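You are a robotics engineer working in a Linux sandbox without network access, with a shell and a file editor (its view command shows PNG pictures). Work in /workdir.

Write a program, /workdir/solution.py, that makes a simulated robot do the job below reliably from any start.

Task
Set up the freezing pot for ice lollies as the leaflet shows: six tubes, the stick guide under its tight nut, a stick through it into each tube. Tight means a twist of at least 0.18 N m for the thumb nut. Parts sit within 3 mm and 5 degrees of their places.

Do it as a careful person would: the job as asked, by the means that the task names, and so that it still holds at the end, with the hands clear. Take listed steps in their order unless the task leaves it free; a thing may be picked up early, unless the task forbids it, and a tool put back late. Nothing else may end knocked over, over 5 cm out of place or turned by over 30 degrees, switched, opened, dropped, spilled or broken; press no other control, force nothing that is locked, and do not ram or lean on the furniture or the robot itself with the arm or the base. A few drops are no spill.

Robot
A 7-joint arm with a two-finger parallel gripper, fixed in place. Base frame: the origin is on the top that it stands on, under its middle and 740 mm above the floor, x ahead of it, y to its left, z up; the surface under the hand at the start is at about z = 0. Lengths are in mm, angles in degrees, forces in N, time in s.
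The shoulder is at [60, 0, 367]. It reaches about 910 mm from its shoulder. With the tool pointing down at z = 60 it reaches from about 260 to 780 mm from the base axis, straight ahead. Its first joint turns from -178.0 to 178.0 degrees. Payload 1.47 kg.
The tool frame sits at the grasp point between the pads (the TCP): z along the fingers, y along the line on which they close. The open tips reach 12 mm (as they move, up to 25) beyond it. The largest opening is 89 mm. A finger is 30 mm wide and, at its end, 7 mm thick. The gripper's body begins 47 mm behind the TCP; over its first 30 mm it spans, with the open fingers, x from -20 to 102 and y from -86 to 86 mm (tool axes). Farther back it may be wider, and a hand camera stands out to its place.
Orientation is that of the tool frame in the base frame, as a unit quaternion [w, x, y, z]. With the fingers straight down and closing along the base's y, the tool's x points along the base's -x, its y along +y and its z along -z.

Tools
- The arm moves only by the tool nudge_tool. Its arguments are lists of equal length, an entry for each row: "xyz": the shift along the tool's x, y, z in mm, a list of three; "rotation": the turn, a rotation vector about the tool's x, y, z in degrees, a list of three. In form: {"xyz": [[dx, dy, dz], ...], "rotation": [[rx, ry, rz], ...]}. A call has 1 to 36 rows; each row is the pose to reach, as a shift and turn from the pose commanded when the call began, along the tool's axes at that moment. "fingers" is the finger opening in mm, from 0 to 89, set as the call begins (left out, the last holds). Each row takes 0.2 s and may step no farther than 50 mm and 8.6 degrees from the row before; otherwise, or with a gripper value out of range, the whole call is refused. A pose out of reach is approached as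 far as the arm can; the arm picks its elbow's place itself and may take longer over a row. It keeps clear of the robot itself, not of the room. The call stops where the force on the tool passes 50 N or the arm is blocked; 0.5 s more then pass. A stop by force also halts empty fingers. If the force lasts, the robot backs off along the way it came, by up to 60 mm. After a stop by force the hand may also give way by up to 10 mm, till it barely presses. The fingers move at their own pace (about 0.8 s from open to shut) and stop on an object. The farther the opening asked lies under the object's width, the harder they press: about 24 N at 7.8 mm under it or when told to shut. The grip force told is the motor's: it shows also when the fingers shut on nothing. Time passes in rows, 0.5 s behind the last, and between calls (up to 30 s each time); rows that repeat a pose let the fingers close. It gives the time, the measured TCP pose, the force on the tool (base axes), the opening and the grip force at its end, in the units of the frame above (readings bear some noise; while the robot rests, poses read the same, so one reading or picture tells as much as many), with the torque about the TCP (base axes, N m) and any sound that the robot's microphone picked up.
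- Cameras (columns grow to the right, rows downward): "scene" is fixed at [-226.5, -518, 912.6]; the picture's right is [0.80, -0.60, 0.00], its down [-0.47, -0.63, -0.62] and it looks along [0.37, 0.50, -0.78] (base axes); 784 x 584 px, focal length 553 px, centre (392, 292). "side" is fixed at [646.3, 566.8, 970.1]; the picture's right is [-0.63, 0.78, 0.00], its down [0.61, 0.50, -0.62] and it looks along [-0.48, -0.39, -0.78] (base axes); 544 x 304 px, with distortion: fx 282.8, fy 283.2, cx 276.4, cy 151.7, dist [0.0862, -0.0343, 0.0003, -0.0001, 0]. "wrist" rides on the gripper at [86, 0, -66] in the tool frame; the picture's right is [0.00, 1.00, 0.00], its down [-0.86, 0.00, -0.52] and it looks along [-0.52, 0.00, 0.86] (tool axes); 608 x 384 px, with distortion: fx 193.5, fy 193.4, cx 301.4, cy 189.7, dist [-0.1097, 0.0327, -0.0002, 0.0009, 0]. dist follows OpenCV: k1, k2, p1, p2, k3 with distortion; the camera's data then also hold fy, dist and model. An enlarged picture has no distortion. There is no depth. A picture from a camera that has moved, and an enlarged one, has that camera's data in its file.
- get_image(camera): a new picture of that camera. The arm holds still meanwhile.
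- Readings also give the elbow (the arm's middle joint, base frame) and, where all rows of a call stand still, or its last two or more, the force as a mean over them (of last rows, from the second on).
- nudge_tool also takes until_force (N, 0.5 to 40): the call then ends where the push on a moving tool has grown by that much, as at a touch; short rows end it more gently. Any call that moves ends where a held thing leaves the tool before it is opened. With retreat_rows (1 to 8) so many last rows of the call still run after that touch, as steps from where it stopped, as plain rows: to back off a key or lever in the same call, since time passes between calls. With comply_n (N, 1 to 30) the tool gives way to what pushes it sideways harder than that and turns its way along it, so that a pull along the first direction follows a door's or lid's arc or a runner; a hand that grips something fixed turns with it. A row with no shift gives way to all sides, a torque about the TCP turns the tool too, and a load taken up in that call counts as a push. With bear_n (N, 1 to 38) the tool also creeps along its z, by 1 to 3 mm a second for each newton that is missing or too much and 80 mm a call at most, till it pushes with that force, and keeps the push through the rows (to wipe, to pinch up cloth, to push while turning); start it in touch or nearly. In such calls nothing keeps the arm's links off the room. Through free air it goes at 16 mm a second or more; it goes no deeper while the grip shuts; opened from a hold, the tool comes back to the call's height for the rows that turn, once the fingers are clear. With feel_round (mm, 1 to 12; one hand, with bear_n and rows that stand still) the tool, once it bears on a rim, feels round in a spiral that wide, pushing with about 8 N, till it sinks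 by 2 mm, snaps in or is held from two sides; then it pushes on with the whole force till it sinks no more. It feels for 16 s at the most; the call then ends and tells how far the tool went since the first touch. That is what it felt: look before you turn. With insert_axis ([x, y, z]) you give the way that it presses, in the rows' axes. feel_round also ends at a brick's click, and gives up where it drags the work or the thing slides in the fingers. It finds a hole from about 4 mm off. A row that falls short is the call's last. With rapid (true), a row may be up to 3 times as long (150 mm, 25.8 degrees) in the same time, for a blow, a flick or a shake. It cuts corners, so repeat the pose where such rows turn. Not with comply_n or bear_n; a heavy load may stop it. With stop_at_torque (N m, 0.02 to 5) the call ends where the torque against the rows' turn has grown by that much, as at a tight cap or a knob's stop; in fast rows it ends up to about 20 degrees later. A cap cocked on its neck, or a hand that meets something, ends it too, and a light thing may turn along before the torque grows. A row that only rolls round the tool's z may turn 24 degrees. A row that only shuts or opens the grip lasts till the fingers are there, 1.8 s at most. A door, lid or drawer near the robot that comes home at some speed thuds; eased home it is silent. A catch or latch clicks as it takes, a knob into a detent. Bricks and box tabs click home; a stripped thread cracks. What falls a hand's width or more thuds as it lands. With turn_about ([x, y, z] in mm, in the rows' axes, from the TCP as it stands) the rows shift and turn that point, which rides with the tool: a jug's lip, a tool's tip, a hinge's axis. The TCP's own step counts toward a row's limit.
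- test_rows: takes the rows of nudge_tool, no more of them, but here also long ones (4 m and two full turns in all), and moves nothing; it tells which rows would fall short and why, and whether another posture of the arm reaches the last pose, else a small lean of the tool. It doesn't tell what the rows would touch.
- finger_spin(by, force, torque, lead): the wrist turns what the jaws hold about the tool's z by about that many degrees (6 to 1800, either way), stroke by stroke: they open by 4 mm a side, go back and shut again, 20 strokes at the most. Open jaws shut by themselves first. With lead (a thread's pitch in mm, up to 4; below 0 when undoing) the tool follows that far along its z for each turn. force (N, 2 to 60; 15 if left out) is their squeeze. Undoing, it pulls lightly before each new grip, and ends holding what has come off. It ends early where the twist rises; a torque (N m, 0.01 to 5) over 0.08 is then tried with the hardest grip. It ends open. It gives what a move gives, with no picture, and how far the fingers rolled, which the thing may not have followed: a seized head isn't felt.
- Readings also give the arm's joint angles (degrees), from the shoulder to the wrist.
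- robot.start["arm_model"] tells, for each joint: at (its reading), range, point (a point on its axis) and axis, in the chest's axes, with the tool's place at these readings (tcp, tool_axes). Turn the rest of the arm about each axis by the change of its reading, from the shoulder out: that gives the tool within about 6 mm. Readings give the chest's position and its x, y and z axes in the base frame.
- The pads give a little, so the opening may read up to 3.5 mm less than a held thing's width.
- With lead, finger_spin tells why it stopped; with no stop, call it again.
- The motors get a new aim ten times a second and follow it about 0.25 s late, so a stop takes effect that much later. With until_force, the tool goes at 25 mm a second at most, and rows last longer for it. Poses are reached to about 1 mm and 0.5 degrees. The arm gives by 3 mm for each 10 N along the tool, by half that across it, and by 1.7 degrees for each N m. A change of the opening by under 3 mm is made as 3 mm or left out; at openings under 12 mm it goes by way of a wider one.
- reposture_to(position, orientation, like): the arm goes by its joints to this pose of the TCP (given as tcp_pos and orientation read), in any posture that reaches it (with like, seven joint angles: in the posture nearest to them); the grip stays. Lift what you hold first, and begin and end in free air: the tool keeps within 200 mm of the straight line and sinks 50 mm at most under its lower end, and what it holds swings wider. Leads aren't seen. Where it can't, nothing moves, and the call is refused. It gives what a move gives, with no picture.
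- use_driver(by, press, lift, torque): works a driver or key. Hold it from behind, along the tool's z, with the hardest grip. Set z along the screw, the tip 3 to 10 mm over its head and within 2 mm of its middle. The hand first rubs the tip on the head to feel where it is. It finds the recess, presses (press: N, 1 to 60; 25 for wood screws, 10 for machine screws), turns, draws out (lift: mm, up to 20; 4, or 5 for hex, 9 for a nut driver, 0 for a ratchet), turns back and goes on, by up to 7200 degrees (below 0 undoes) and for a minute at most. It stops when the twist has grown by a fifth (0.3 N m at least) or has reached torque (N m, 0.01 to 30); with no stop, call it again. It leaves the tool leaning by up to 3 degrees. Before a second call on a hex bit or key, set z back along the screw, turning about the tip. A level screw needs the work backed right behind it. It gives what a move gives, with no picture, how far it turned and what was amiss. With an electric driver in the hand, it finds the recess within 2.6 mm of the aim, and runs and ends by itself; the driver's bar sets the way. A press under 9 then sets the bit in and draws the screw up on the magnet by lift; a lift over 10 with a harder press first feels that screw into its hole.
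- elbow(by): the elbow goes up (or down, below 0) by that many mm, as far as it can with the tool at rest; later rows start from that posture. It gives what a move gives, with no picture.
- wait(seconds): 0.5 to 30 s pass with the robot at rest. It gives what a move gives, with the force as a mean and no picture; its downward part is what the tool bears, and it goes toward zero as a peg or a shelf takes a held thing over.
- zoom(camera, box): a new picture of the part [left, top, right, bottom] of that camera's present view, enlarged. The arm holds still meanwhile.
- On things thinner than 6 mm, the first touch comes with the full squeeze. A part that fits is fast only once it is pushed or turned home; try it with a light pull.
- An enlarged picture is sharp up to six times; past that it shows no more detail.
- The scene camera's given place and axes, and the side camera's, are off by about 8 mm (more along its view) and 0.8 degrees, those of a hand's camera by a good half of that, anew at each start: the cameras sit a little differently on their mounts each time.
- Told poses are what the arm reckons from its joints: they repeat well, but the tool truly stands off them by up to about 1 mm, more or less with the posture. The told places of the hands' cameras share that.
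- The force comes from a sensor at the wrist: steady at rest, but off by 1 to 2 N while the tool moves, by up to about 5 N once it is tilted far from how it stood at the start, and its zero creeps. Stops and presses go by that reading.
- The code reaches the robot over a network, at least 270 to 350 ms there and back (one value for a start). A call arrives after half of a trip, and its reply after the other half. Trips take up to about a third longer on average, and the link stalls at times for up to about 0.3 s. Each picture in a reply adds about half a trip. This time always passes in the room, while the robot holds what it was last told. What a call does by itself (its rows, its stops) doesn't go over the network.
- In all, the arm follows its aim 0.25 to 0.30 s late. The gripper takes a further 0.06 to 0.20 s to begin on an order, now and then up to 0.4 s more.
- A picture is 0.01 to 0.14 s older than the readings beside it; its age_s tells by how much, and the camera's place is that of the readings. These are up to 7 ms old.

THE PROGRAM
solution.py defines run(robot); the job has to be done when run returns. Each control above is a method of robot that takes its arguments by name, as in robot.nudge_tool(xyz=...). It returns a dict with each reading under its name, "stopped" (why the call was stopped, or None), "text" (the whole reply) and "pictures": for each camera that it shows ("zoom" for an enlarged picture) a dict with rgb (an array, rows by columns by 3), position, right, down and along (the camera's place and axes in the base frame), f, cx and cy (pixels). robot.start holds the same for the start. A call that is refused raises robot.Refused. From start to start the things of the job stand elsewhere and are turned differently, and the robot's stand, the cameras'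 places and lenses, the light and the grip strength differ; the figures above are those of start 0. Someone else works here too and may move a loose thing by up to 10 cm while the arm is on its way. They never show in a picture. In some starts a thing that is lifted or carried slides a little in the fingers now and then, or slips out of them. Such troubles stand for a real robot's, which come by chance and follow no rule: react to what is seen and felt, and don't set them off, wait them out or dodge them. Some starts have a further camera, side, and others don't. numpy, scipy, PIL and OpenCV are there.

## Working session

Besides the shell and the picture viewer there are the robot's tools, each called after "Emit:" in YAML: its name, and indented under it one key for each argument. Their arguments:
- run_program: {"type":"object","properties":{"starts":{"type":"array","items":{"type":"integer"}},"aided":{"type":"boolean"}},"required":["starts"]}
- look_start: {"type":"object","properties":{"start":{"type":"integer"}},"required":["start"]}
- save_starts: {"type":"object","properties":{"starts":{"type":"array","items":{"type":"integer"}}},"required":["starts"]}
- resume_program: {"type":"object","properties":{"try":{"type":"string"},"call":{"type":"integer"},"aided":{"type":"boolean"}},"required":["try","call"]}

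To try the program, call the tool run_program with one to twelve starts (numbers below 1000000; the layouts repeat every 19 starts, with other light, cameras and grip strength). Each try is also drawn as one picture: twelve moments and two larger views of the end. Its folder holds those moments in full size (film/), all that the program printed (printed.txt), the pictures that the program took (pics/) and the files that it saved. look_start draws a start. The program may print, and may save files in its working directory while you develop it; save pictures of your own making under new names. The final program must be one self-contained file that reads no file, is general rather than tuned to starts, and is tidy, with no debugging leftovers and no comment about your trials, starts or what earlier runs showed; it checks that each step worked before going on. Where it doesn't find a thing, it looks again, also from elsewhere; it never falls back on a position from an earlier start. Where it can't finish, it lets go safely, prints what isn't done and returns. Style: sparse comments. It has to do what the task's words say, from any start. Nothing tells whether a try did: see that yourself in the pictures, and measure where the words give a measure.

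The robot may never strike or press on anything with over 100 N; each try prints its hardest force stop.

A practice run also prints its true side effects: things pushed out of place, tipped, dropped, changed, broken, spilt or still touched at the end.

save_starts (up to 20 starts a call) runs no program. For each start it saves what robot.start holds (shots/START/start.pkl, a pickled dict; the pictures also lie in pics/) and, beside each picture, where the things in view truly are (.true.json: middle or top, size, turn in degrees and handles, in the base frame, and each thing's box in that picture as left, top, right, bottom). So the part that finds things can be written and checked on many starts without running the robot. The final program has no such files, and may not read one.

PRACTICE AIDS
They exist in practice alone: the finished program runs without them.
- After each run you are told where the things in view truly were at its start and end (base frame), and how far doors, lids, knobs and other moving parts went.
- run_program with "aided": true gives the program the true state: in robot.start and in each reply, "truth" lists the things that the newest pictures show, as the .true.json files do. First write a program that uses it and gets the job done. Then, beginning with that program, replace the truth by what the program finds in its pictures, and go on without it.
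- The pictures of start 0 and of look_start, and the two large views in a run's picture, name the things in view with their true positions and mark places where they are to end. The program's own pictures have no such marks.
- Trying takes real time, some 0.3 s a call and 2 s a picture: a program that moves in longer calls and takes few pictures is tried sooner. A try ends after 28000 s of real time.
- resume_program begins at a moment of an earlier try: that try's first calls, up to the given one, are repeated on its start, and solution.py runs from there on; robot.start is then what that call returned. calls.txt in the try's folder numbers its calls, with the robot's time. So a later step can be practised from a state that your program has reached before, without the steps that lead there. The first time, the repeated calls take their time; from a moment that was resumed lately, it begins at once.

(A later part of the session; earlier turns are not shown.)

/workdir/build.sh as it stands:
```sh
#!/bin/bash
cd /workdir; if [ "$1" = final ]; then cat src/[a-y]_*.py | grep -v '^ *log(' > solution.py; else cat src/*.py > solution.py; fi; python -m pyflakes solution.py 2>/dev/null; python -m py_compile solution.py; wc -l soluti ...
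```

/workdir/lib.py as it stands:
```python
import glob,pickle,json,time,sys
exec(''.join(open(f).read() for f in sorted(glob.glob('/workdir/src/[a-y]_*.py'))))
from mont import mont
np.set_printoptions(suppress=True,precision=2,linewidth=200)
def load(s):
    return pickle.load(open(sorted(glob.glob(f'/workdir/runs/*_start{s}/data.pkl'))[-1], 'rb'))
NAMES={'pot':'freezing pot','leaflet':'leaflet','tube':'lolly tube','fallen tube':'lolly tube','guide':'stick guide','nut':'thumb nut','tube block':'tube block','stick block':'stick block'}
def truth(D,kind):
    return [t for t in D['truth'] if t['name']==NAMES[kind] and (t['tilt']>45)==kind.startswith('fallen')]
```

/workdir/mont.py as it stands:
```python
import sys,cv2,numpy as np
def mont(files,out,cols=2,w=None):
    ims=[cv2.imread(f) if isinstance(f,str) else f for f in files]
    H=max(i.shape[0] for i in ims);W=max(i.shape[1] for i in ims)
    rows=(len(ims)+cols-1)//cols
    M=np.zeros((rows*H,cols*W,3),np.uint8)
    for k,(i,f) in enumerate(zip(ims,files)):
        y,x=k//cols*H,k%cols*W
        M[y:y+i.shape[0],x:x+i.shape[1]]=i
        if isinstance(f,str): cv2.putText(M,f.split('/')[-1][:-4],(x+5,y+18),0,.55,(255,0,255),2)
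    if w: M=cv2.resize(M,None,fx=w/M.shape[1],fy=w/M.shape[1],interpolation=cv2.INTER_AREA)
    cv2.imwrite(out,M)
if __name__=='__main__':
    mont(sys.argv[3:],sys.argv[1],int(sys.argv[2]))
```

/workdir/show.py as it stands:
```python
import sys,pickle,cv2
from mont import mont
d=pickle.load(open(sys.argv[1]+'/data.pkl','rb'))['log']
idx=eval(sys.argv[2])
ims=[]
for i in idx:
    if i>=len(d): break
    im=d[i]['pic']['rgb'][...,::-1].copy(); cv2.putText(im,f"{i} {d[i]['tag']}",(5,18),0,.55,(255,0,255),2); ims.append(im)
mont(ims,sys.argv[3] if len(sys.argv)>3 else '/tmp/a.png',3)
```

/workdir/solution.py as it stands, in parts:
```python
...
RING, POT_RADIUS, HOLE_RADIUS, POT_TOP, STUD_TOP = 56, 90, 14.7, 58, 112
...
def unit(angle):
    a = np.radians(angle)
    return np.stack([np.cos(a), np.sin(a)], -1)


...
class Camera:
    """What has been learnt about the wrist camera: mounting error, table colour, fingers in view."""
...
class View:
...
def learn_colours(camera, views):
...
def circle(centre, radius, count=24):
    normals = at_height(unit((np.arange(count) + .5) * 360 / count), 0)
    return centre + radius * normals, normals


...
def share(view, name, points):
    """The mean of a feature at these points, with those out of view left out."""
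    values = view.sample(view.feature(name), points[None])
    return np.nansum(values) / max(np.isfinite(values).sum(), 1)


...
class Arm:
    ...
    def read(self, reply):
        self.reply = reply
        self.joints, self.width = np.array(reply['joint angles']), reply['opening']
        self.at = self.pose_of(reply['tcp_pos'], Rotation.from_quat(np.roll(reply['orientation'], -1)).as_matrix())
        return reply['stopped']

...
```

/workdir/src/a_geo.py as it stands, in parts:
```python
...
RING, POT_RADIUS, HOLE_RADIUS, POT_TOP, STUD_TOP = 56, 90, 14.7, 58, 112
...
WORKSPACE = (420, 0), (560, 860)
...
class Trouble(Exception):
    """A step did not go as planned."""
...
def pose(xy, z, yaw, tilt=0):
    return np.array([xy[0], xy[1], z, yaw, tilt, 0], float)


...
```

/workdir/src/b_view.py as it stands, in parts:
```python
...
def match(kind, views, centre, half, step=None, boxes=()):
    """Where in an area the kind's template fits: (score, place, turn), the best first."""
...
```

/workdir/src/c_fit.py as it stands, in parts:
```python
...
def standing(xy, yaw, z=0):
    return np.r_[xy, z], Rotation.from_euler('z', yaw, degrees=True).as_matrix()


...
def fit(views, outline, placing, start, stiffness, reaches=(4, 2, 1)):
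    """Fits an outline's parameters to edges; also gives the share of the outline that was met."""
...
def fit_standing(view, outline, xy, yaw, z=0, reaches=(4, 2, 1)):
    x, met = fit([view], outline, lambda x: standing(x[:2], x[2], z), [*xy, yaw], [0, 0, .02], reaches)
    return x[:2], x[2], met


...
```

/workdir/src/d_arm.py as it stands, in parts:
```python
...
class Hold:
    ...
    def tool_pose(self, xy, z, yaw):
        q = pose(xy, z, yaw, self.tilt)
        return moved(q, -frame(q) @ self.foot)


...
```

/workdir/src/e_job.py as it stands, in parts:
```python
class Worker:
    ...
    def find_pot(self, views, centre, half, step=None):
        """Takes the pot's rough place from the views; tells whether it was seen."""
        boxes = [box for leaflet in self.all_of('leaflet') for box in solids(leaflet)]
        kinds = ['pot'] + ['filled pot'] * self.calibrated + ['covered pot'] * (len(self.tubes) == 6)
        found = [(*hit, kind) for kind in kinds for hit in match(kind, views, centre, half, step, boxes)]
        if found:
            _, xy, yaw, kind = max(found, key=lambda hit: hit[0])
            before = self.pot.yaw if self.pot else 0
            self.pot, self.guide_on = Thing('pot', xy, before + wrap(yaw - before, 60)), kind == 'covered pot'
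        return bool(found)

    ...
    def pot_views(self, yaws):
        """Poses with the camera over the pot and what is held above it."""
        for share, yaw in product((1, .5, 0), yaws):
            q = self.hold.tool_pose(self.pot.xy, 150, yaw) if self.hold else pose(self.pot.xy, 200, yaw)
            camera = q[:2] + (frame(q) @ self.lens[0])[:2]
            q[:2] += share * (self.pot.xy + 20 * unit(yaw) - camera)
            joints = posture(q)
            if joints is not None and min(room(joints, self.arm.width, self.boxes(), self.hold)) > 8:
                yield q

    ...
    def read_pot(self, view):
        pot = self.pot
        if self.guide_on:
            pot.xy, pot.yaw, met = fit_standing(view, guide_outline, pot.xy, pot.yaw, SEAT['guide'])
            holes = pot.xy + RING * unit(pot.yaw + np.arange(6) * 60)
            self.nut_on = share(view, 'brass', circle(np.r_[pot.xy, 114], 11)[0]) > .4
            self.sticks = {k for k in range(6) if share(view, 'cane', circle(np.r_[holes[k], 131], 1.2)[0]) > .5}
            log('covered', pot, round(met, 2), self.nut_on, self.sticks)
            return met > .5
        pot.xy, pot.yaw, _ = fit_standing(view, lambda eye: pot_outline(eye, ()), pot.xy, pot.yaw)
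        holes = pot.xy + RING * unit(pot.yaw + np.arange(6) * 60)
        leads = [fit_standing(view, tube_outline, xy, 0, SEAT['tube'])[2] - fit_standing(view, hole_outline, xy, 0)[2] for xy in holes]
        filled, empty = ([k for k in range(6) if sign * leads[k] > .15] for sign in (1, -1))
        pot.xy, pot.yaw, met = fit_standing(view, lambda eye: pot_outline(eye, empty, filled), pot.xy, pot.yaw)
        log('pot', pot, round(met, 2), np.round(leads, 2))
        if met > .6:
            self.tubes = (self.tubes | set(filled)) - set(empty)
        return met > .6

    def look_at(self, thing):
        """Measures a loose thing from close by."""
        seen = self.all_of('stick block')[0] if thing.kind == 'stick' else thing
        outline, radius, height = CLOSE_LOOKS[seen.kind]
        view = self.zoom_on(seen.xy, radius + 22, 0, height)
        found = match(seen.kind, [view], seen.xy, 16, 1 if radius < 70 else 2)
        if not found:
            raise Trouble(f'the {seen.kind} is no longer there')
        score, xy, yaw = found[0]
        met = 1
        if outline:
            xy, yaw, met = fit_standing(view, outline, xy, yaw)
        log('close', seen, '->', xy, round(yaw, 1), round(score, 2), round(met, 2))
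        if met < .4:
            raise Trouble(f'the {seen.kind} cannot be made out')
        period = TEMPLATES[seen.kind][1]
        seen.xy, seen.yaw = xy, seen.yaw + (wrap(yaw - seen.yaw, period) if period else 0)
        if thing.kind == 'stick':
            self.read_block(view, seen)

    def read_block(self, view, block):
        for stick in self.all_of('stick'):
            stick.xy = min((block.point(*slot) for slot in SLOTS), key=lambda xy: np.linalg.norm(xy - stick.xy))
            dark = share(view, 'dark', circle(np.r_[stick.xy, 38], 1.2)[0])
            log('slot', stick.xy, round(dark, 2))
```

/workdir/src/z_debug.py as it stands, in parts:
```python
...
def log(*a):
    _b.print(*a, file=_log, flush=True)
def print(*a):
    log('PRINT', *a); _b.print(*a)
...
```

Emit:
run_program:
  starts: [56]
  aided: true

```text
start 56: the program ran to its end; ended at 567 s after 339 calls; force stops 0; side effects: none; picture: runs/014_start56/film.png
truly, at the start (base frame, mm): freezing pot middle [402.0, 38.0, 56.0], turned -63.0 degrees; lolly tube middle [546.0, 280.0, 38.0], turned -6.0 degrees; lolly tube middle [617.0, -36.0, 38.0], turned 100.0 degrees; lolly tube middle [384.0, 250.0, 38.0], turned -149.0 degrees; lolly tube middle [563.0, 112.0, 38.0], turned 106.0 degrees; lolly tube middle [536.0, -121.0, 38.0], turned 2.0 degrees; lolly tube middle [460.0, 325.0, 38.0], turned 46.0 degrees; stick guide middle [352.0, -246.0, 6.0], turned 155.0 degrees; bamboo stick middle [192.0, -263.0, 68.0], turned -150.0 degrees; bamboo stick middle [154.0, -285.0, 68.0], turned -150.0 degrees; bamboo stick middle [215.0, -301.0, 68.0], turned -150.0 degrees; bamboo stick middle [177.0, -324.0, 68.0], turned -150.0 degrees; bamboo stick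 middle [238.0, -340.0, 68.0], turned -150.0 degrees; bamboo stick middle [200.0, -362.0, 68.0], turned -150.0 degrees; thumb nut middle [499.0, -75.0, 7.0], turned -49.0 degrees; leaflet middle [713.0, -223.0, 133.0], turned -139.0 degrees
truly, at the end (base frame, mm): freezing pot middle [402.0, 38.0, 56.0], turned -63.0 degrees; lolly tube middle [458.0, 35.0, 46.0], turned -32.0 degrees; lolly tube middle [372.0, -9.0, 46.0], turned 129.0 degrees; lolly tube middle [346.0, 41.0, 46.0], turned -173.0 degrees; lolly tube middle [433.0, 84.0, 46.0], turned 124.0 degrees; lolly tube middle [376.0, 87.0, 46.0], turned -20.0 degrees; lolly tube middle [427.0, -13.0, 46.0], turned -27.0 degrees; stick guide middle [402.0, 38.0, 92.0], turned 177.0 degrees; bamboo stick middle [192.0, -263.0, 68.0], turned -150.0 degrees; bamboo stick middle [154.0, -285.0, 68.0], turned -150.0 degrees; bamboo stick middle [215.0, -301.0, 68.0], turned -150.0 degrees; bamboo stick middle [177.0, -324.0, 68.0], turned -150.0 degrees; bamboo stick middle [238.0, -340.0, 68.0], turned -150.0 degrees; bamboo stick middle [200.0, -362.0, 68.0], turned -150.0 degrees; thumb nut middle [499.0, -75.0, 7.0], turned -49.0 degrees
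Trouble: the guide is not on the post
Trouble: the pot was not found
Trouble: the pot cannot be made out
Trouble: the pot was not found
```

```bash
cd /workdir; grep -v '^#' runs/014_start56/log.txt | sed 's/Thing(kind=//; s/xy=array//; s/np.float64//g' | cut -c1-150 | head -50; grep -n 'pic' runs/014_start56/log.txt | sed -n '36,48p' | cut -c1-200
```

```text
mount [-2.07  2.15 -0.95 -0.27 -0.22  0.26] 0.9773869346733668
pot 'pot', ([401.17,  37.09]), yaw=(56.512043974871695)) 1.0 [-0.53 -0.39 -0.78 -0.61 -0.53 -0.61]
close 'tube', ([565., 112.]), yaw=(0.0)) -> [562.2  111.19] 0.0 1.0 1.0
pot 'pot', ([401.41,  37.17]), yaw=(56.500421551256494)) 1.0 [-0.47 -0.36 -0.42 -0.75 -0.58 -0.64]
insert tube 0 0 [432.31  83.87] 8.6
pot 'pot', ([401.27,  37.46]), yaw=(56.486814156471915)) 0.94 [ 0.5  -0.42 -0.83 -0.67 -0.78 -0.53]
close 'tube', ([ 535., -122.]), yaw=(0.0)) -> [ 535.2  -120.94] 0.0 1.0 1.0
pot 'pot', ([401.28,  37.12]), yaw=(56.481046077269475)) 0.95 [ 0.42 -0.72 -0.75 -0.44 -0.64 -0.53]
insert tube 1 0 [376.31  87.25] 8.1
pot 'pot', ([401.43,  37.28]), yaw=(56.52955602784704)) 0.95 [ 0.44  0.31 -0.78 -0.67 -0.64 -0.47]
close 'tube', ([385., 250.]), yaw=(0.0)) -> [383.13 248.9 ] -0.0 1.0 1.0
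pot 'pot', ([401.41,  37.08]), yaw=(56.50909651728979)) 0.94 [ 0.53  0.39 -0.61 -0.67 -0.44 -0.67]
insert tube 2 0 [345.52  40.49] 7.1
pot 'pot', ([401.13,  37.17]), yaw=(56.523145294355565)) 0.93 [ 0.42  0.39  0.39 -0.61 -0.72 -0.5 ]
close 'tube', ([619., -38.]), yaw=(0.0)) -> [616.1  -36.17] 0.0 0.99 1.0
pot 'pot', ([401.32,  37.24]), yaw=(56.53986936983274)) 0.92 [ 0.53  0.36  0.39 -0.69 -0.44 -0.53]
insert tube 3 0 [370.44  -9.48] 8.1
pot 'pot', ([401.19,  37.15]), yaw=(56.59111807804406)) 0.89 [ 0.5   0.47  0.33  0.42 -0.44 -0.61]
close 'tube', ([460., 325.]), yaw=(0.0)) -> [459.47 324.01] 0.0 1.0 1.0
pot 'pot', ([401.15,  37.22]), yaw=(56.474450858652304)) 0.9 [ 0.33  0.36  0.33  0.47 -0.56 -0.58]
insert tube 4 0 [426.11 -12.91] 8.6
pot 'pot', ([401.07,  37.06]), yaw=(56.4860294213085)) 0.82 [ 0.64  0.42  0.36  0.22  0.67 -0.53]
close 'tube', ([547., 280.]), yaw=(0.0)) -> [545.5  279.41] 0.0 1.0 1.0
pot 'pot', ([401.28,  36.85]), yaw=(56.54644898382575)) 0.82 [ 0.47  0.36  0.36  0.42  0.47 -0.53]
insert tube 5 0 [457.18  33.47] 7.8
pot 'pot', ([401.14,  37.25]), yaw=(56.532163692980916)) 0.72 [0.47 0.42 0.36 0.39 0.31 0.31]
close 'guide', ([ 352., -244.]), yaw=(34.285714285714285)) -> [ 350.13 -244.97] 34.7 1.0 1.0
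pot 'pot', ([401.12,  37.52]), yaw=(56.62901872256075)) 0.7 [ 0.47  0.36 -0.19  0.42  0.44 -0.41]
insert guide None 0 [401.12  37.52] 86.2
pot 'pot', ([400.95,  37.48]), yaw=(51.02938423539346)) 0.85 [-0.03 -0.11 -0.03  0.17 -0.08  0.06]
PRINT Trouble: the guide is not on the post
pot 'pot', ([400.98,  37.3 ]), yaw=(-9.902389581184977)) 0.8 [-0.11 -0.14  0.11  0.19  0.14 -0.03]
PRINT Trouble: the pot was not found
pot 'pot', ([401.02,  37.17]), yaw=(-15.887328603147367)) 1.0 [ 0.06 -0.11  0.06  0.14  0.06 -0.06]
PRINT Trouble: the pot cannot be made out
pot 'pot', ([401.2 ,  37.25]), yaw=(-8.632404685655613)) 0.83 [-0.11  0.06  0.17  0.14  0.03  0.03]
PRINT Trouble: the pot was not found
85:#76 pic21 zoom<zoom_on<look_at_pot<fit_tube<work [('g pot',[402,38,56],-63,0)]
87:#77 133s swing<travel<pick<take<fit_tube [384.8,250.3,181.5,30.3,-0.1,0.3] F[-0.3,-0.1,0.2] T0.0 w38.4 [28,3,9,140,0,37,8]  
88:#78 134s grip<pick<take<fit_tube [384.9,249.9,181.5,30.3,-0.1,0.1] F[-0.2,-0.2,0.1] T0.0 w43.2 [28,3,9,140,0,37,8]  
89:#79 pic22 zoom<zoom_on<look_at<pick<take [(' tube',[384,250,38],-149,0)]
91:#80 136s move<pick<take<fit_tube [383.1,248.7,181.7,30.3,-0.1,0.1] F[-0.1,-0.1,0.0] T0.0 w43.2 [28,3,9,141,0,37,8]  
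92:#81 137s move<pick<take<fit_tube [383.0,249.0,124.1,30.3,-0.1,0.1] F[-0.6,0.2,-0.2] T0.0 w43.2 [29,12,8,142,-3,26,10]  
93:#82 140s feel<pick<take<fit_tube [383.4,248.6,81.4,29.7,0.2,-0.1] F[-0.1,0.2,0.4] T0.01 w43.2 [30,19,6,142,-7,19,13]  
94:#83 142s grip<pick<take<fit_tube [382.9,248.6,81.0,29.7,0.2,-0.1] F[-0.1,-0.1,0.0] T0.0 w25.9 [30,19,6,142,-7,19,13]  
95:#84 144s move<pick<take<fit_tube [382.8,248.4,182.0,29.7,0.2,-0.1] F[-0.1,0.2,-0.4] T0.0 w25.9 [28,2,10,141,-1,36,8]  
98:#87 pic23 zoom<zoom_on<look_at_pot<insert<fit_tube [('g pot',[402,38,56],-63,0),(' tube',[337,32,189],-173,0)]
100:#88 pic24 zoom<zoom_on<look_at_held<insert<fit_tube [(' tube',[337,32,189],-173,0)]
108:#95 pic25 zoom<zoom_on<look_at_pot<fit_tube<work [('g pot',[402,38,56],-63,0),(' tube',[346,41,46],-173,0)]
110:#96 166s swing<travel<pick<take<fit_tube [485.0,8.8,221.5,2.7,0.2,0.1] F[-0.4,-0.1,0.2] T0.0 w38.7 [4,0,-3,136,0,44,-2]  
```

```bash
cd /workdir && python - <<'EOF'
import pickle
D=pickle.load(open('runs/014_start56/data.pkl','rb'))['log']
print([(i,l['tag'].replace('zoom<zoom_on<','')[:22]) for i,l in enumerate(D) if 33<i<46])
EOF
python show.py runs/014_start56 '[22,23,24,35,37,38,39,40,41]' /tmp/a.png; python -c "
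import cv2;i=cv2.imread('/tmp/a.png');print(i.shape);cv2.imwrite('/tmp/a.png',cv2.resize(i,None,fx=1500/i.shape[1],fy=1500/i.shape[1],interpolation=cv2.INTER_AREA))"
```

```text
[(34, 'look_at<pick<take'), (35, 'look_at_pot<insert<fit'), (36, 'look_at_held<insert<fi'), (37, 'look_at_pot<fit_tube<w'), (38, 'look_at<pick<take'), (39, 'look_at_pot<insert<fit'), (40, 'look_at_pot<fit_guide<'), (41, 'picture<overview<surve'), (42, 'picture<overview<surve'), (43, 'picture<overview<surve'), (44, 'picture<overview<surve'), (45, 'picture<overview<surve')]
(1152, 1824, 3)
```

View /tmp/a.png

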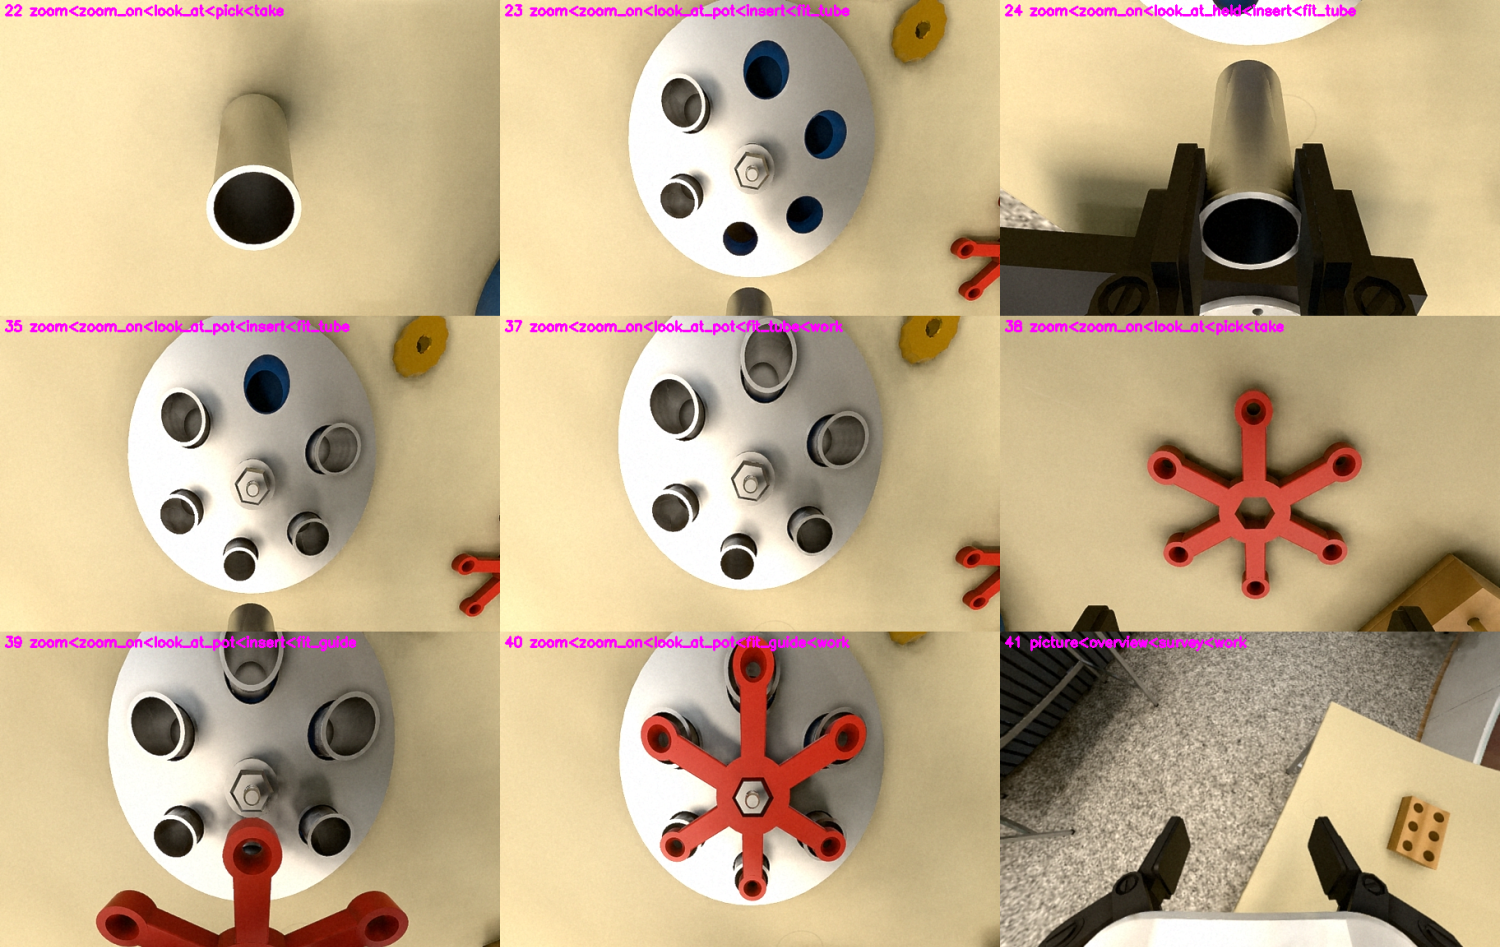

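```bash
cd /workdir && ls -l --time-style=full-iso runs/014_start56/solution.py runs/014_start56/log.txt runs/014_start56/film.png | awk '{print $7,$9}'; cat >> lib.py <<'EOF'
def session(s):
    """data, camera with the learnt colours and logged mount"""
    import re
    f=sorted(glob.glob(f'/workdir/runs/*_start{s}/data.pkl'))[-1]
    D=pickle.load(open(f,'rb')); cam=Camera()
    learn_colours(cam,[View(l['pic'],cam,True) for l in D['log'] if l['tag'].startswith('picture<overview')][:8])
    try: cam.mount=np.array(re.findall(r'^mount \[(.*?)\]',open(f.replace('data.pkl','log.txt')).read(),re.M)[0].split(),float)
    except Exception: cam.mount=pickle.load(open('/workdir/cal2.pkl','rb'))[s]
    return D,cam
def tr(l,name): return [t for t in l['truth'] or [] if t['name']==name]
EOF
cat > t9.py <<'EOF'
from lib import *
for s in eval(sys.argv[1]):
    D,cam=session(s); E=[];F=[]
    for l in D['log']:
        if not('look_at_pot' in l['tag'] or 'calibrate' in l['tag']) or not l['tag'].startswith('zoom'): continue
        if any(80<g['centre'][2]<100 for g in tr(l,'stick guide')) or not tr(l,'freezing pot'): continue
        v=View(l['pic'],cam); p=tr(l,'freezing pot')[0]
        for k in range(6):
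            xy=p['centre'][:2]+RING*unit(p['yaw']+60*k)
            filled=any(np.hypot(*(xy-t['centre'][:2]))<5 and t['centre'][2]<60 for t in tr(l,'lolly tube'))
            pts=np.vstack([circle(np.r_[xy,58],r)[0] for r in (4,7,10,12)])
            (F if filled else E).append(share(v,'blue',pts))
    print(s,cam.table,'empty',np.sort(E)[:6],np.median(E).round(2),'filled',np.sort(F)[-6:])
EOF
python t9.py '[56]+list(range(38,48))'
```

```text
00:00:00.000000000 runs/014_start56/film.png
22:21:41.753603347 runs/014_start56/log.txt
22:10:55.406444294 runs/014_start56/solution.py
56 [0.1  0.27 5.32] empty [0.22 0.23 0.27 0.33 0.33 0.34] 0.71 filled [0.   0.   0.02 0.04 0.05 0.06]
38 [0.08 0.24 5.2 ] empty [0.4  0.43 0.45 0.46 0.47 0.48] 0.57 filled []
39 [0.08 0.21 5.4 ] empty [0.13 0.19 0.24 0.24 0.25 0.34] 0.66 filled []
40 [0.06 0.25 5.2 ] empty [0.46 0.47 0.52 0.54 0.56 0.56] 0.71 filled []
41 [0.1  0.19 5.2 ] empty [0.26 0.44 0.54 0.56 0.67 0.68] 0.79 filled []
42 [0.08 0.19 5.16] empty [0.47 0.5  0.52 0.53 0.56 0.59] 0.72 filled []
43 [0.09 0.23 5.19] empty [0.43 0.6  0.61 0.63 0.63 0.64] 0.76 filled []
44 [0.05 0.13 5.47] empty [0.81 0.83 0.83 0.84 0.84 0.85] 0.96 filled []
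45 [0.07 0.16 5.15] empty [0.48 0.56 0.57 0.58 0.59 0.6 ] 0.72 filled []
46 [0.11 0.22 5.22] empty [0.43 0.43 0.44 0.44 0.46 0.47] 0.61 filled []
47 [0.06 0.16 5.21] empty [0.82 0.83 0.84 0.87 0.88 0.9 ] 0.95 filled []
```

```bash
cd /workdir && python - <<'EOF'
s=open('src/e_job.py').read()
s=s.replace("""        filled, empty = ([k for k in range(6) if sign * leads[k] > .15] for sign in (1, -1))
""","""        blues = [share(view, 'blue', np.vstack([circle(np.r_[xy, POT_TOP], r)[0] for r in (4, 7, 10, 12)])) for xy in holes]
        filled = [k for k in range(6) if leads[k] > 0 and blues[k] < .12]
        empty = [k for k in range(6) if leads[k] < 0 and blues[k] > .1]
""").replace("np.round(leads, 2))","np.round(leads, 2), np.round(blues, 2))").replace("if met > .6:","if met > .5:").replace("return met > .6","return met > .5")
s=s.replace("['covered pot'] * (len(self.tubes) == 6)","['covered pot'] * self.calibrated").replace("['pot'] + ['filled pot'] * self.calibrated + ['covered pot'] * self.calibrated","['pot'] + ['filled pot', 'covered pot'] * self.calibrated")
s=s.replace("""self.hold.tool_pose(self.pot.xy, 150, yaw) if self.hold else pose(self.pot.xy, 200, yaw)""","""self.hold.tool_pose(self.pot.xy, max(150, 220 - self.hold.foot[2]), yaw) if self.hold else pose(self.pot.xy, 220, yaw)""")
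s=s.replace("self.pot.xy + 20 * unit(yaw) - camera","self.pot.xy + 28 * unit(yaw) - camera")
open('src/e_job.py','w').write(s)
EOF
cat > t10.py <<'EOF'
from lib import *
D,cam=session(56)
v=View(D['log'][40]['pic'],cam)
for k in 'pot','filled pot','covered pot': print(k,match(k,[v],(401,37),12,2))
_,xy,yaw=match('covered pot',[v],(401,37),12,2)[0]
print(fit_standing(v,guide_outline,xy,yaw,85.5), fit([v],guide_outline,lambda x:standing(x[:2],x[2],x[3]),[*xy,yaw,85.5],[0,0,0,0]))
vs=[View(l['pic'],cam,True) for l in D['log'][41:49]]
for k in 'pot','filled pot','covered pot': print(k,match(k,vs,*WORKSPACE))
D=pickle.load(open('runs/012_start18/data.pkl','rb')); cam=Camera()
learn_colours(cam,[View(l['pic'],cam,True) for l in D['log'][:3]]); print(cam.table)
for i in 3,20,25,30,32:
    v=View(D['log'][i]['pic'],cam)
    xy,yaw,met=fit_standing(v,guide_outline,np.array([402,38.]),57,85.5,(8,4,2,1))
    holes=xy+RING*unit(yaw+np.arange(6)*60)
    print(i,D['log'][i]['tag'],xy,yaw,met,share(v,'brass',circle(np.r_[xy,114],11)[0]),np.round([share(v,'cane',circle(np.r_[h,131],1.2)[0]) for h in holes],2))
EOF
python t10.py; python show.py runs/012_start18 '[3,20,21,26,23,32]' /tmp/a.png; python -c "
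import cv2;i=cv2.imread('/tmp/a.png');cv2.imwrite('/tmp/a.png',cv2.resize(i,None,fx=1500/i.shape[1],fy=1500/i.shape[1],interpolation=cv2.INTER_AREA))"
```

```text
pot [(np.float64(0.2671423852443695), array([407.,  37.]), np.float64(0.0))]
filled pot [(np.float64(0.30873245000839233), array([401.,  35.]), np.float64(51.42857142857143))]
covered pot [(np.float64(0.9227999448776245), array([401.,  35.]), np.float64(57.142857142857146))]
(array([400.89,  36.9 ]), np.float64(56.288323343548704), np.float64(0.7013888888888888)) (array([401.14,  36.98,  56.41,  86.53]), np.float64(0.7083333333333334))
pot [(np.float64(0.2772350013256073), array([404.,  36.]), np.float64(54.0))]
filled pot [(np.float64(0.25068366527557373), array([  0., 160.]), np.float64(48.0))]
covered pot [(np.float64(0.7676675319671631), array([400.,  36.]), np.float64(54.0))]
[0.1  0.25 5.24]
3 nut_touch_z [402.77  38.92] 56.444372410479446 0.5851851851851851 1.0 [0.38 0.   1.   0.   0.   1.  ]
20 tight [401.72  36.86] 56.26262808882428 0.6204379562043796 1.0 [0.81 0.   0.   0.   0.9  0.  ]
25 stick_over_z [404.82  39.1 ] 56.13427169545801 0.613425925925926 0.9436123711722237 [0.   0.   0.91 0.92 1.   0.  ]
30 stick_over_z [404.41  39.27] 56.194499958223545 0.7692307692307693 1.0 [0.   0.   0.92 1.   0.41 1.  ]
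32 end_z [404.77  38.13] 56.17570741087736 0.8203125 1.0 [0. 1. 1. 1. 1. 1.]
```

View /tmp/a.png

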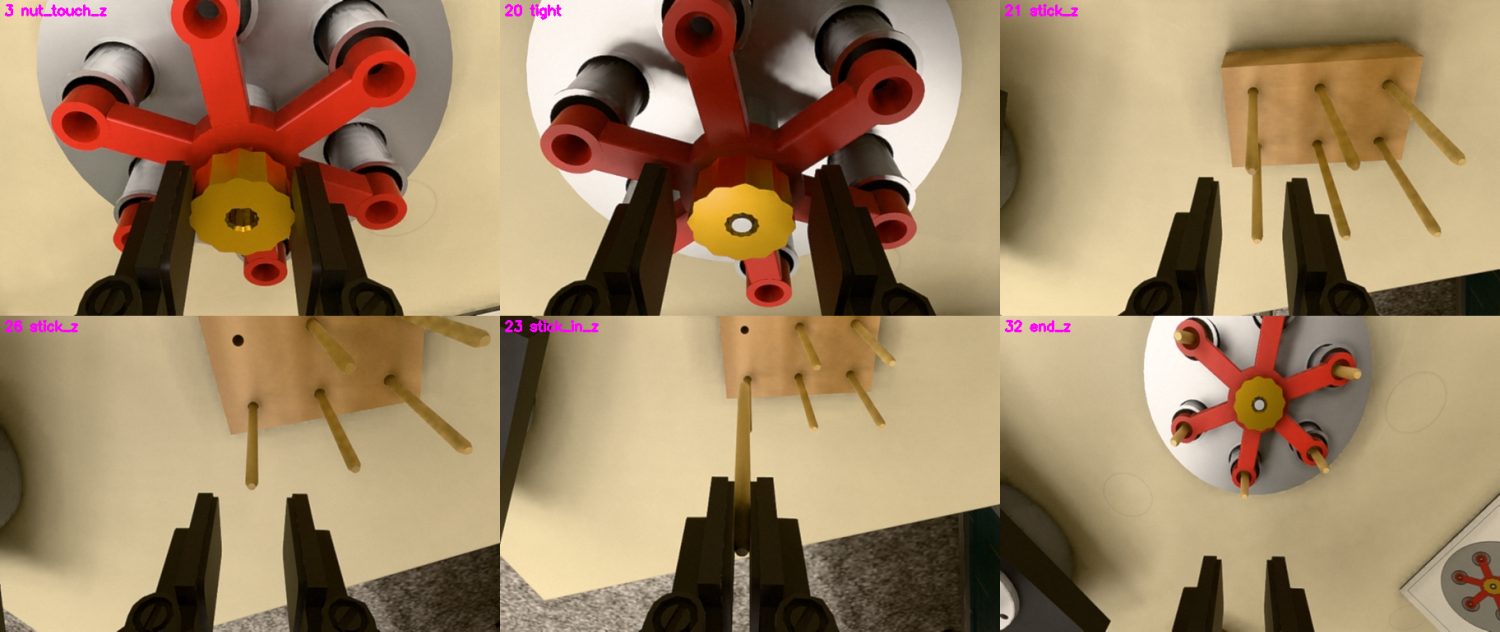

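```bash
cd /workdir && python - <<'EOF'
s=open('src/e_job.py').read()
s=s.replace("""            self.sticks = {k for k in range(6) if share(view, 'cane', circle(np.r_[holes[k], 131], 1.2)[0]) > .5}
""","""            canes = [share(view, 'cane', np.array([[*xy, z] for z in range(104, 122)])) for xy in holes]
            self.sticks = {k for k in range(6) if canes[k] > .5}
""").replace("self.nut_on, self.sticks)\n","self.nut_on, np.round(canes, 2))\n")
s=s.replace("""            log('slot', stick.xy, round(dark, 2))
""","""            log('slot', stick.xy, round(dark, 2))
            if dark > .85:
                self.things.remove(stick)
""")
s=s.replace("""            self.read_block(view, seen)
""","""            self.read_block(view, seen)
            if thing not in self.things:
                raise Trouble('a stick is no longer there')
""")
open('src/e_job.py','w').write(s)
EOF
./build.sh
```

```text
1261 solution.py
```

Emit:
run_program:
  starts: [57,59,53]
  aided: true

```text
start 57: the program ran to its end; ended at 290 s after 165 calls; force stops 0; side effects: none; picture: runs/015_start57/film.png
truly, at the start (base frame, mm): freezing pot middle [393.0, 31.0, 56.0], turned 169.0 degrees; lolly tube middle [499.0, 285.0, 38.0], turned -112.0 degrees; lolly tube middle [215.0, 125.0, 38.0], turned 127.0 degrees; lolly tube middle [168.0, 536.0, 38.0], turned 52.0 degrees; lolly tube middle [292.0, 226.0, 38.0], turned -58.0 degrees; lolly tube middle [104.0, 332.0, 13.0], turned 80.0 degrees; lolly tube middle [347.0, 198.0, 38.0], turned 94.0 degrees; stick guide middle [424.0, -226.0, 6.0], turned 90.0 degrees; bamboo stick middle [211.0, -402.0, 68.0], turned -96.0 degrees; bamboo stick middle [207.0, -446.0, 68.0], turned -96.0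 degrees; bamboo stick middle [256.0, -407.0, 68.0], turned -96.0 degrees; bamboo stick middle [252.0, -450.0, 68.0], turned -96.0 degrees; bamboo stick middle [301.0, -411.0, 68.0], turned -96.0 degrees; bamboo stick middle [297.0, -455.0, 68.0], turned -96.0 degrees; thumb nut middle [180.0, -27.0, 7.0], turned -96.0 degrees; leaflet middle [642.0, 126.0, 133.0], turned -90.0 degrees
truly, at the end (base frame, mm): freezing pot middle [393.0, 31.0, 56.0], turned 169.0 degrees; lolly tube middle [375.0, 84.0, 46.0], turned -98.0 degrees; lolly tube middle [429.0, 73.0, 46.0], turned 152.0 degrees; lolly tube middle [168.0, 536.0, 38.0], turned 52.0 degrees; lolly tube middle [292.0, 226.0, 38.0], turned -58.0 degrees; lolly tube middle [104.0, 332.0, 13.0], turned 80.0 degrees; lolly tube middle [347.0, 198.0, 38.0], turned 94.0 degrees; stick guide middle [424.0, -226.0, 6.0], turned 90.0 degrees; bamboo stick middle [211.0, -402.0, 68.0], turned -96.0 degrees; bamboo stick middle [207.0, -446.0, 68.0], turned -96.0 degrees; bamboo stick middle [256.0, -407.0, 68.0], turned -96.0 degrees; bamboo stick middle [252.0, -450.0, 68.0], turned -96.0 degrees; bamboo stick middle [301.0, -411.0, 68.0], turned -96.0 degrees; bamboo stick middle [297.0, -455.0, 68.0], turned -96.0 degrees; thumb nut middle [180.0, -27.0, 7.0], turned -96.0 degrees; leaflet middle [642.0, 126.0, 133.0], turned -90.0 degrees
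Trouble: the hand cannot get at the tube
Trouble: the hand cannot get at the tube
Trouble: the hand cannot get at the tube
Trouble: the hand cannot get at the tube

start 59: the program ran to its end; ended at 686 s after 358 calls; force stops 0; side effects: none; picture: runs/015_start59/film.png
truly, at the start (base frame, mm): freezing pot middle [536.0, -259.0, 56.0], turned -126.0 degrees; lolly tube middle [320.0, -58.0, 38.0], turned -120.0 degrees; lolly tube middle [174.0, 53.0, 13.0], turned 145.0 degrees; lolly tube middle [527.0, -48.0, 38.0], turned 96.0 degrees; lolly tube middle [545.0, 137.0, 38.0], turned -56.0 degrees; lolly tube middle [496.0, 116.0, 38.0], turned -121.0 degrees; lolly tube middle [346.0, 249.0, 38.0], turned -21.0 degrees; stick guide middle [735.0, -158.0, 6.0], turned -66.0 degrees; bamboo stick middle [647.0, -412.0, 68.0], turned -27.0 degrees; bamboo stick middle [686.0, -432.0, 68.0], turned -27.0 degrees; bamboo stick middle [667.0, -372.0, 68.0], turned -27.0 degrees; bamboo stick middle [706.0, -392.0, 68.0], turned -27.0 degrees; bamboo stick middle [687.0, -332.0, 68.0], turned -27.0 degrees; bamboo stick middle [727.0, -351.0, 68.0], turned -27.0 degrees; thumb nut middle [182.0, -49.0, 7.0], turned 174.0 degrees
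truly, at the end (base frame, mm): freezing pot middle [536.0, -259.0, 56.0], turned -126.0 degrees; lolly tube middle [513.0, -209.0, 46.0], turned -136.0 degrees; lolly tube middle [384.0, 270.0, 13.0], turned 132.0 degrees; lolly tube middle [569.0, -214.0, 46.0], turned 117.0 degrees; lolly tube middle [558.0, -311.0, 46.0], turned -134.0 degrees; lolly tube middle [502.0, -305.0, 46.0], turned -120.0 degrees; lolly tube middle [481.0, -253.0, 46.0], turned -89.0 degrees; stick guide middle [735.0, -158.0, 6.0], turned -66.0 degrees; bamboo stick middle [647.0, -412.0, 68.0], turned -27.0 degrees; bamboo stick middle [686.0, -432.0, 68.0], turned -27.0 degrees; bamboo stick middle [667.0, -372.0, 68.0], turned -27.0 degrees; bamboo stick middle [706.0, -392.0, 68.0], turned -27.0 degrees; bamboo stick middle [687.0, -332.0, 68.0], turned -27.0 degrees; bamboo stick middle [727.0, -351.0, 68.0], turned -27.0 degrees; thumb nut middle [182.0, -49.0, 7.0], turned 174.0 degrees; tube block middle [297.0, 99.0, 16.0], turned -45.0 degrees
Trouble: the hand cannot get at the fallen tube
Trouble: the tube is no longer there
Trouble: the tube is no longer there
Trouble: the tube is no longer there

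start 53: the program ran to its end; ended at 368 s after 196 calls; force stops 0; side effects: none; picture: runs/015_start53/film.png
truly, at the start (base frame, mm): freezing pot middle [269.0, 185.0, 56.0], turned -86.0 degrees; lolly tube middle [305.0, 407.0, 38.0], turned 40.0 degrees; lolly tube middle [206.0, 374.0, 38.0], turned 174.0 degrees; lolly tube middle [260.0, 323.0, 38.0], turned -11.0 degrees; lolly tube middle [114.0, 443.0, 38.0], turned 115.0 degrees; lolly tube middle [412.0, 434.0, 38.0], turned 116.0 degrees; lolly tube middle [103.0, 637.0, 38.0], turned 145.0 degrees; stick guide middle [189.0, -33.0, 6.0], turned -88.0 degrees; bamboo stick middle [203.0, -201.0, 68.0], turned -63.0 degrees; bamboo stick middle [223.0, -240.0, 68.0], turned -63.0 degrees; bamboo stick middle [243.0, -180.0, 68.0], turned -63.0 degrees; bamboo stick middle [263.0, -219.0, 68.0], turned -63.0 degrees; bamboo stick middle [283.0, -160.0, 68.0], turned -63.0 degrees; bamboo stick middle [303.0, -199.0, 68.0], turned -63.0 degrees; thumb nut middle [133.0, 360.0, 7.0], turned 65.0 degrees; stick block middle [253.0, -200.0, 19.0], turned -63.0 degrees
truly, at the end (base frame, mm): freezing pot middle [269.0, 185.0, 56.0], turned -86.0 degrees; lolly tube middle [316.0, 216.0, 46.0], turned 24.0 degrees; lolly tube middle [265.0, 240.0, 46.0], turned 166.0 degrees; lolly tube middle [319.0, 161.0, 46.0], turned -72.0 degrees; lolly tube middle [223.0, 153.0, 46.0], turned 80.0 degrees; lolly tube middle [219.0, 209.0, 46.0], turned 68.0 degrees; lolly tube middle [272.0, 128.0, 46.0], turned 128.0 degrees; stick guide middle [269.0, 185.0, 92.0], turned -26.0 degrees; bamboo stick middle [203.0, -201.0, 68.0], turned -63.0 degrees; bamboo stick middle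 [223.0, -240.0, 68.0], turned -63.0 degrees; bamboo stick middle [243.0, -180.0, 68.0], turned -63.0 degrees; bamboo stick middle [263.0, -219.0, 68.0], turned -63.0 degrees; bamboo stick middle [283.0, -160.0, 68.0], turned -63.0 degrees; bamboo stick middle [303.0, -199.0, 68.0], turned -63.0 degrees; thumb nut middle [133.0, 360.0, 7.0], turned 65.0 degrees; stick block middle [253.0, -200.0, 19.0], turned -63.0 degrees
   grasp = self.pick(max(upright, key=lambda t: min(clearance(np.array([[*t.xy, 60, 0]]), self.boxes(t)), 60)
                      ~~~^^^^^^^^^^^^^^^^^^^^^^^^^^^^^^^^^^^^^^^^^^^^^^^^^^^^^^^^^^^^^^^^^^^^^^^^^^^^^^^^^^^^^
                          - np.linalg.norm(t.xy - self.pot.xy) / 50))
                          ^^^^^^^^^^^^^^^^^^^^^^^^^^^^^^^^^^^^^^^^^^
  File "solution.py", line 1045, in <lambda>
    grasp = self.pick(max(upright, key=lambda t: min(clearance(np.array([[*t.xy, 60, 0]]), self.boxes(t)), 60)
                                                                                           ~~~~~~~~~~^^^
  File "solution.py", line 709, in boxes
    + [(0, 0, 0, 0, 66, 98)] * self.guide_on + [(0, 0, 0, 0, 17, 112)] * self.nut_on)
                                               ~~~~~~~~~~~~~~~~~~~~~~~~^~~~~~~~~~~~~
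TypeError: can't multiply sequence by non-int of type 'numpy.bool'
```

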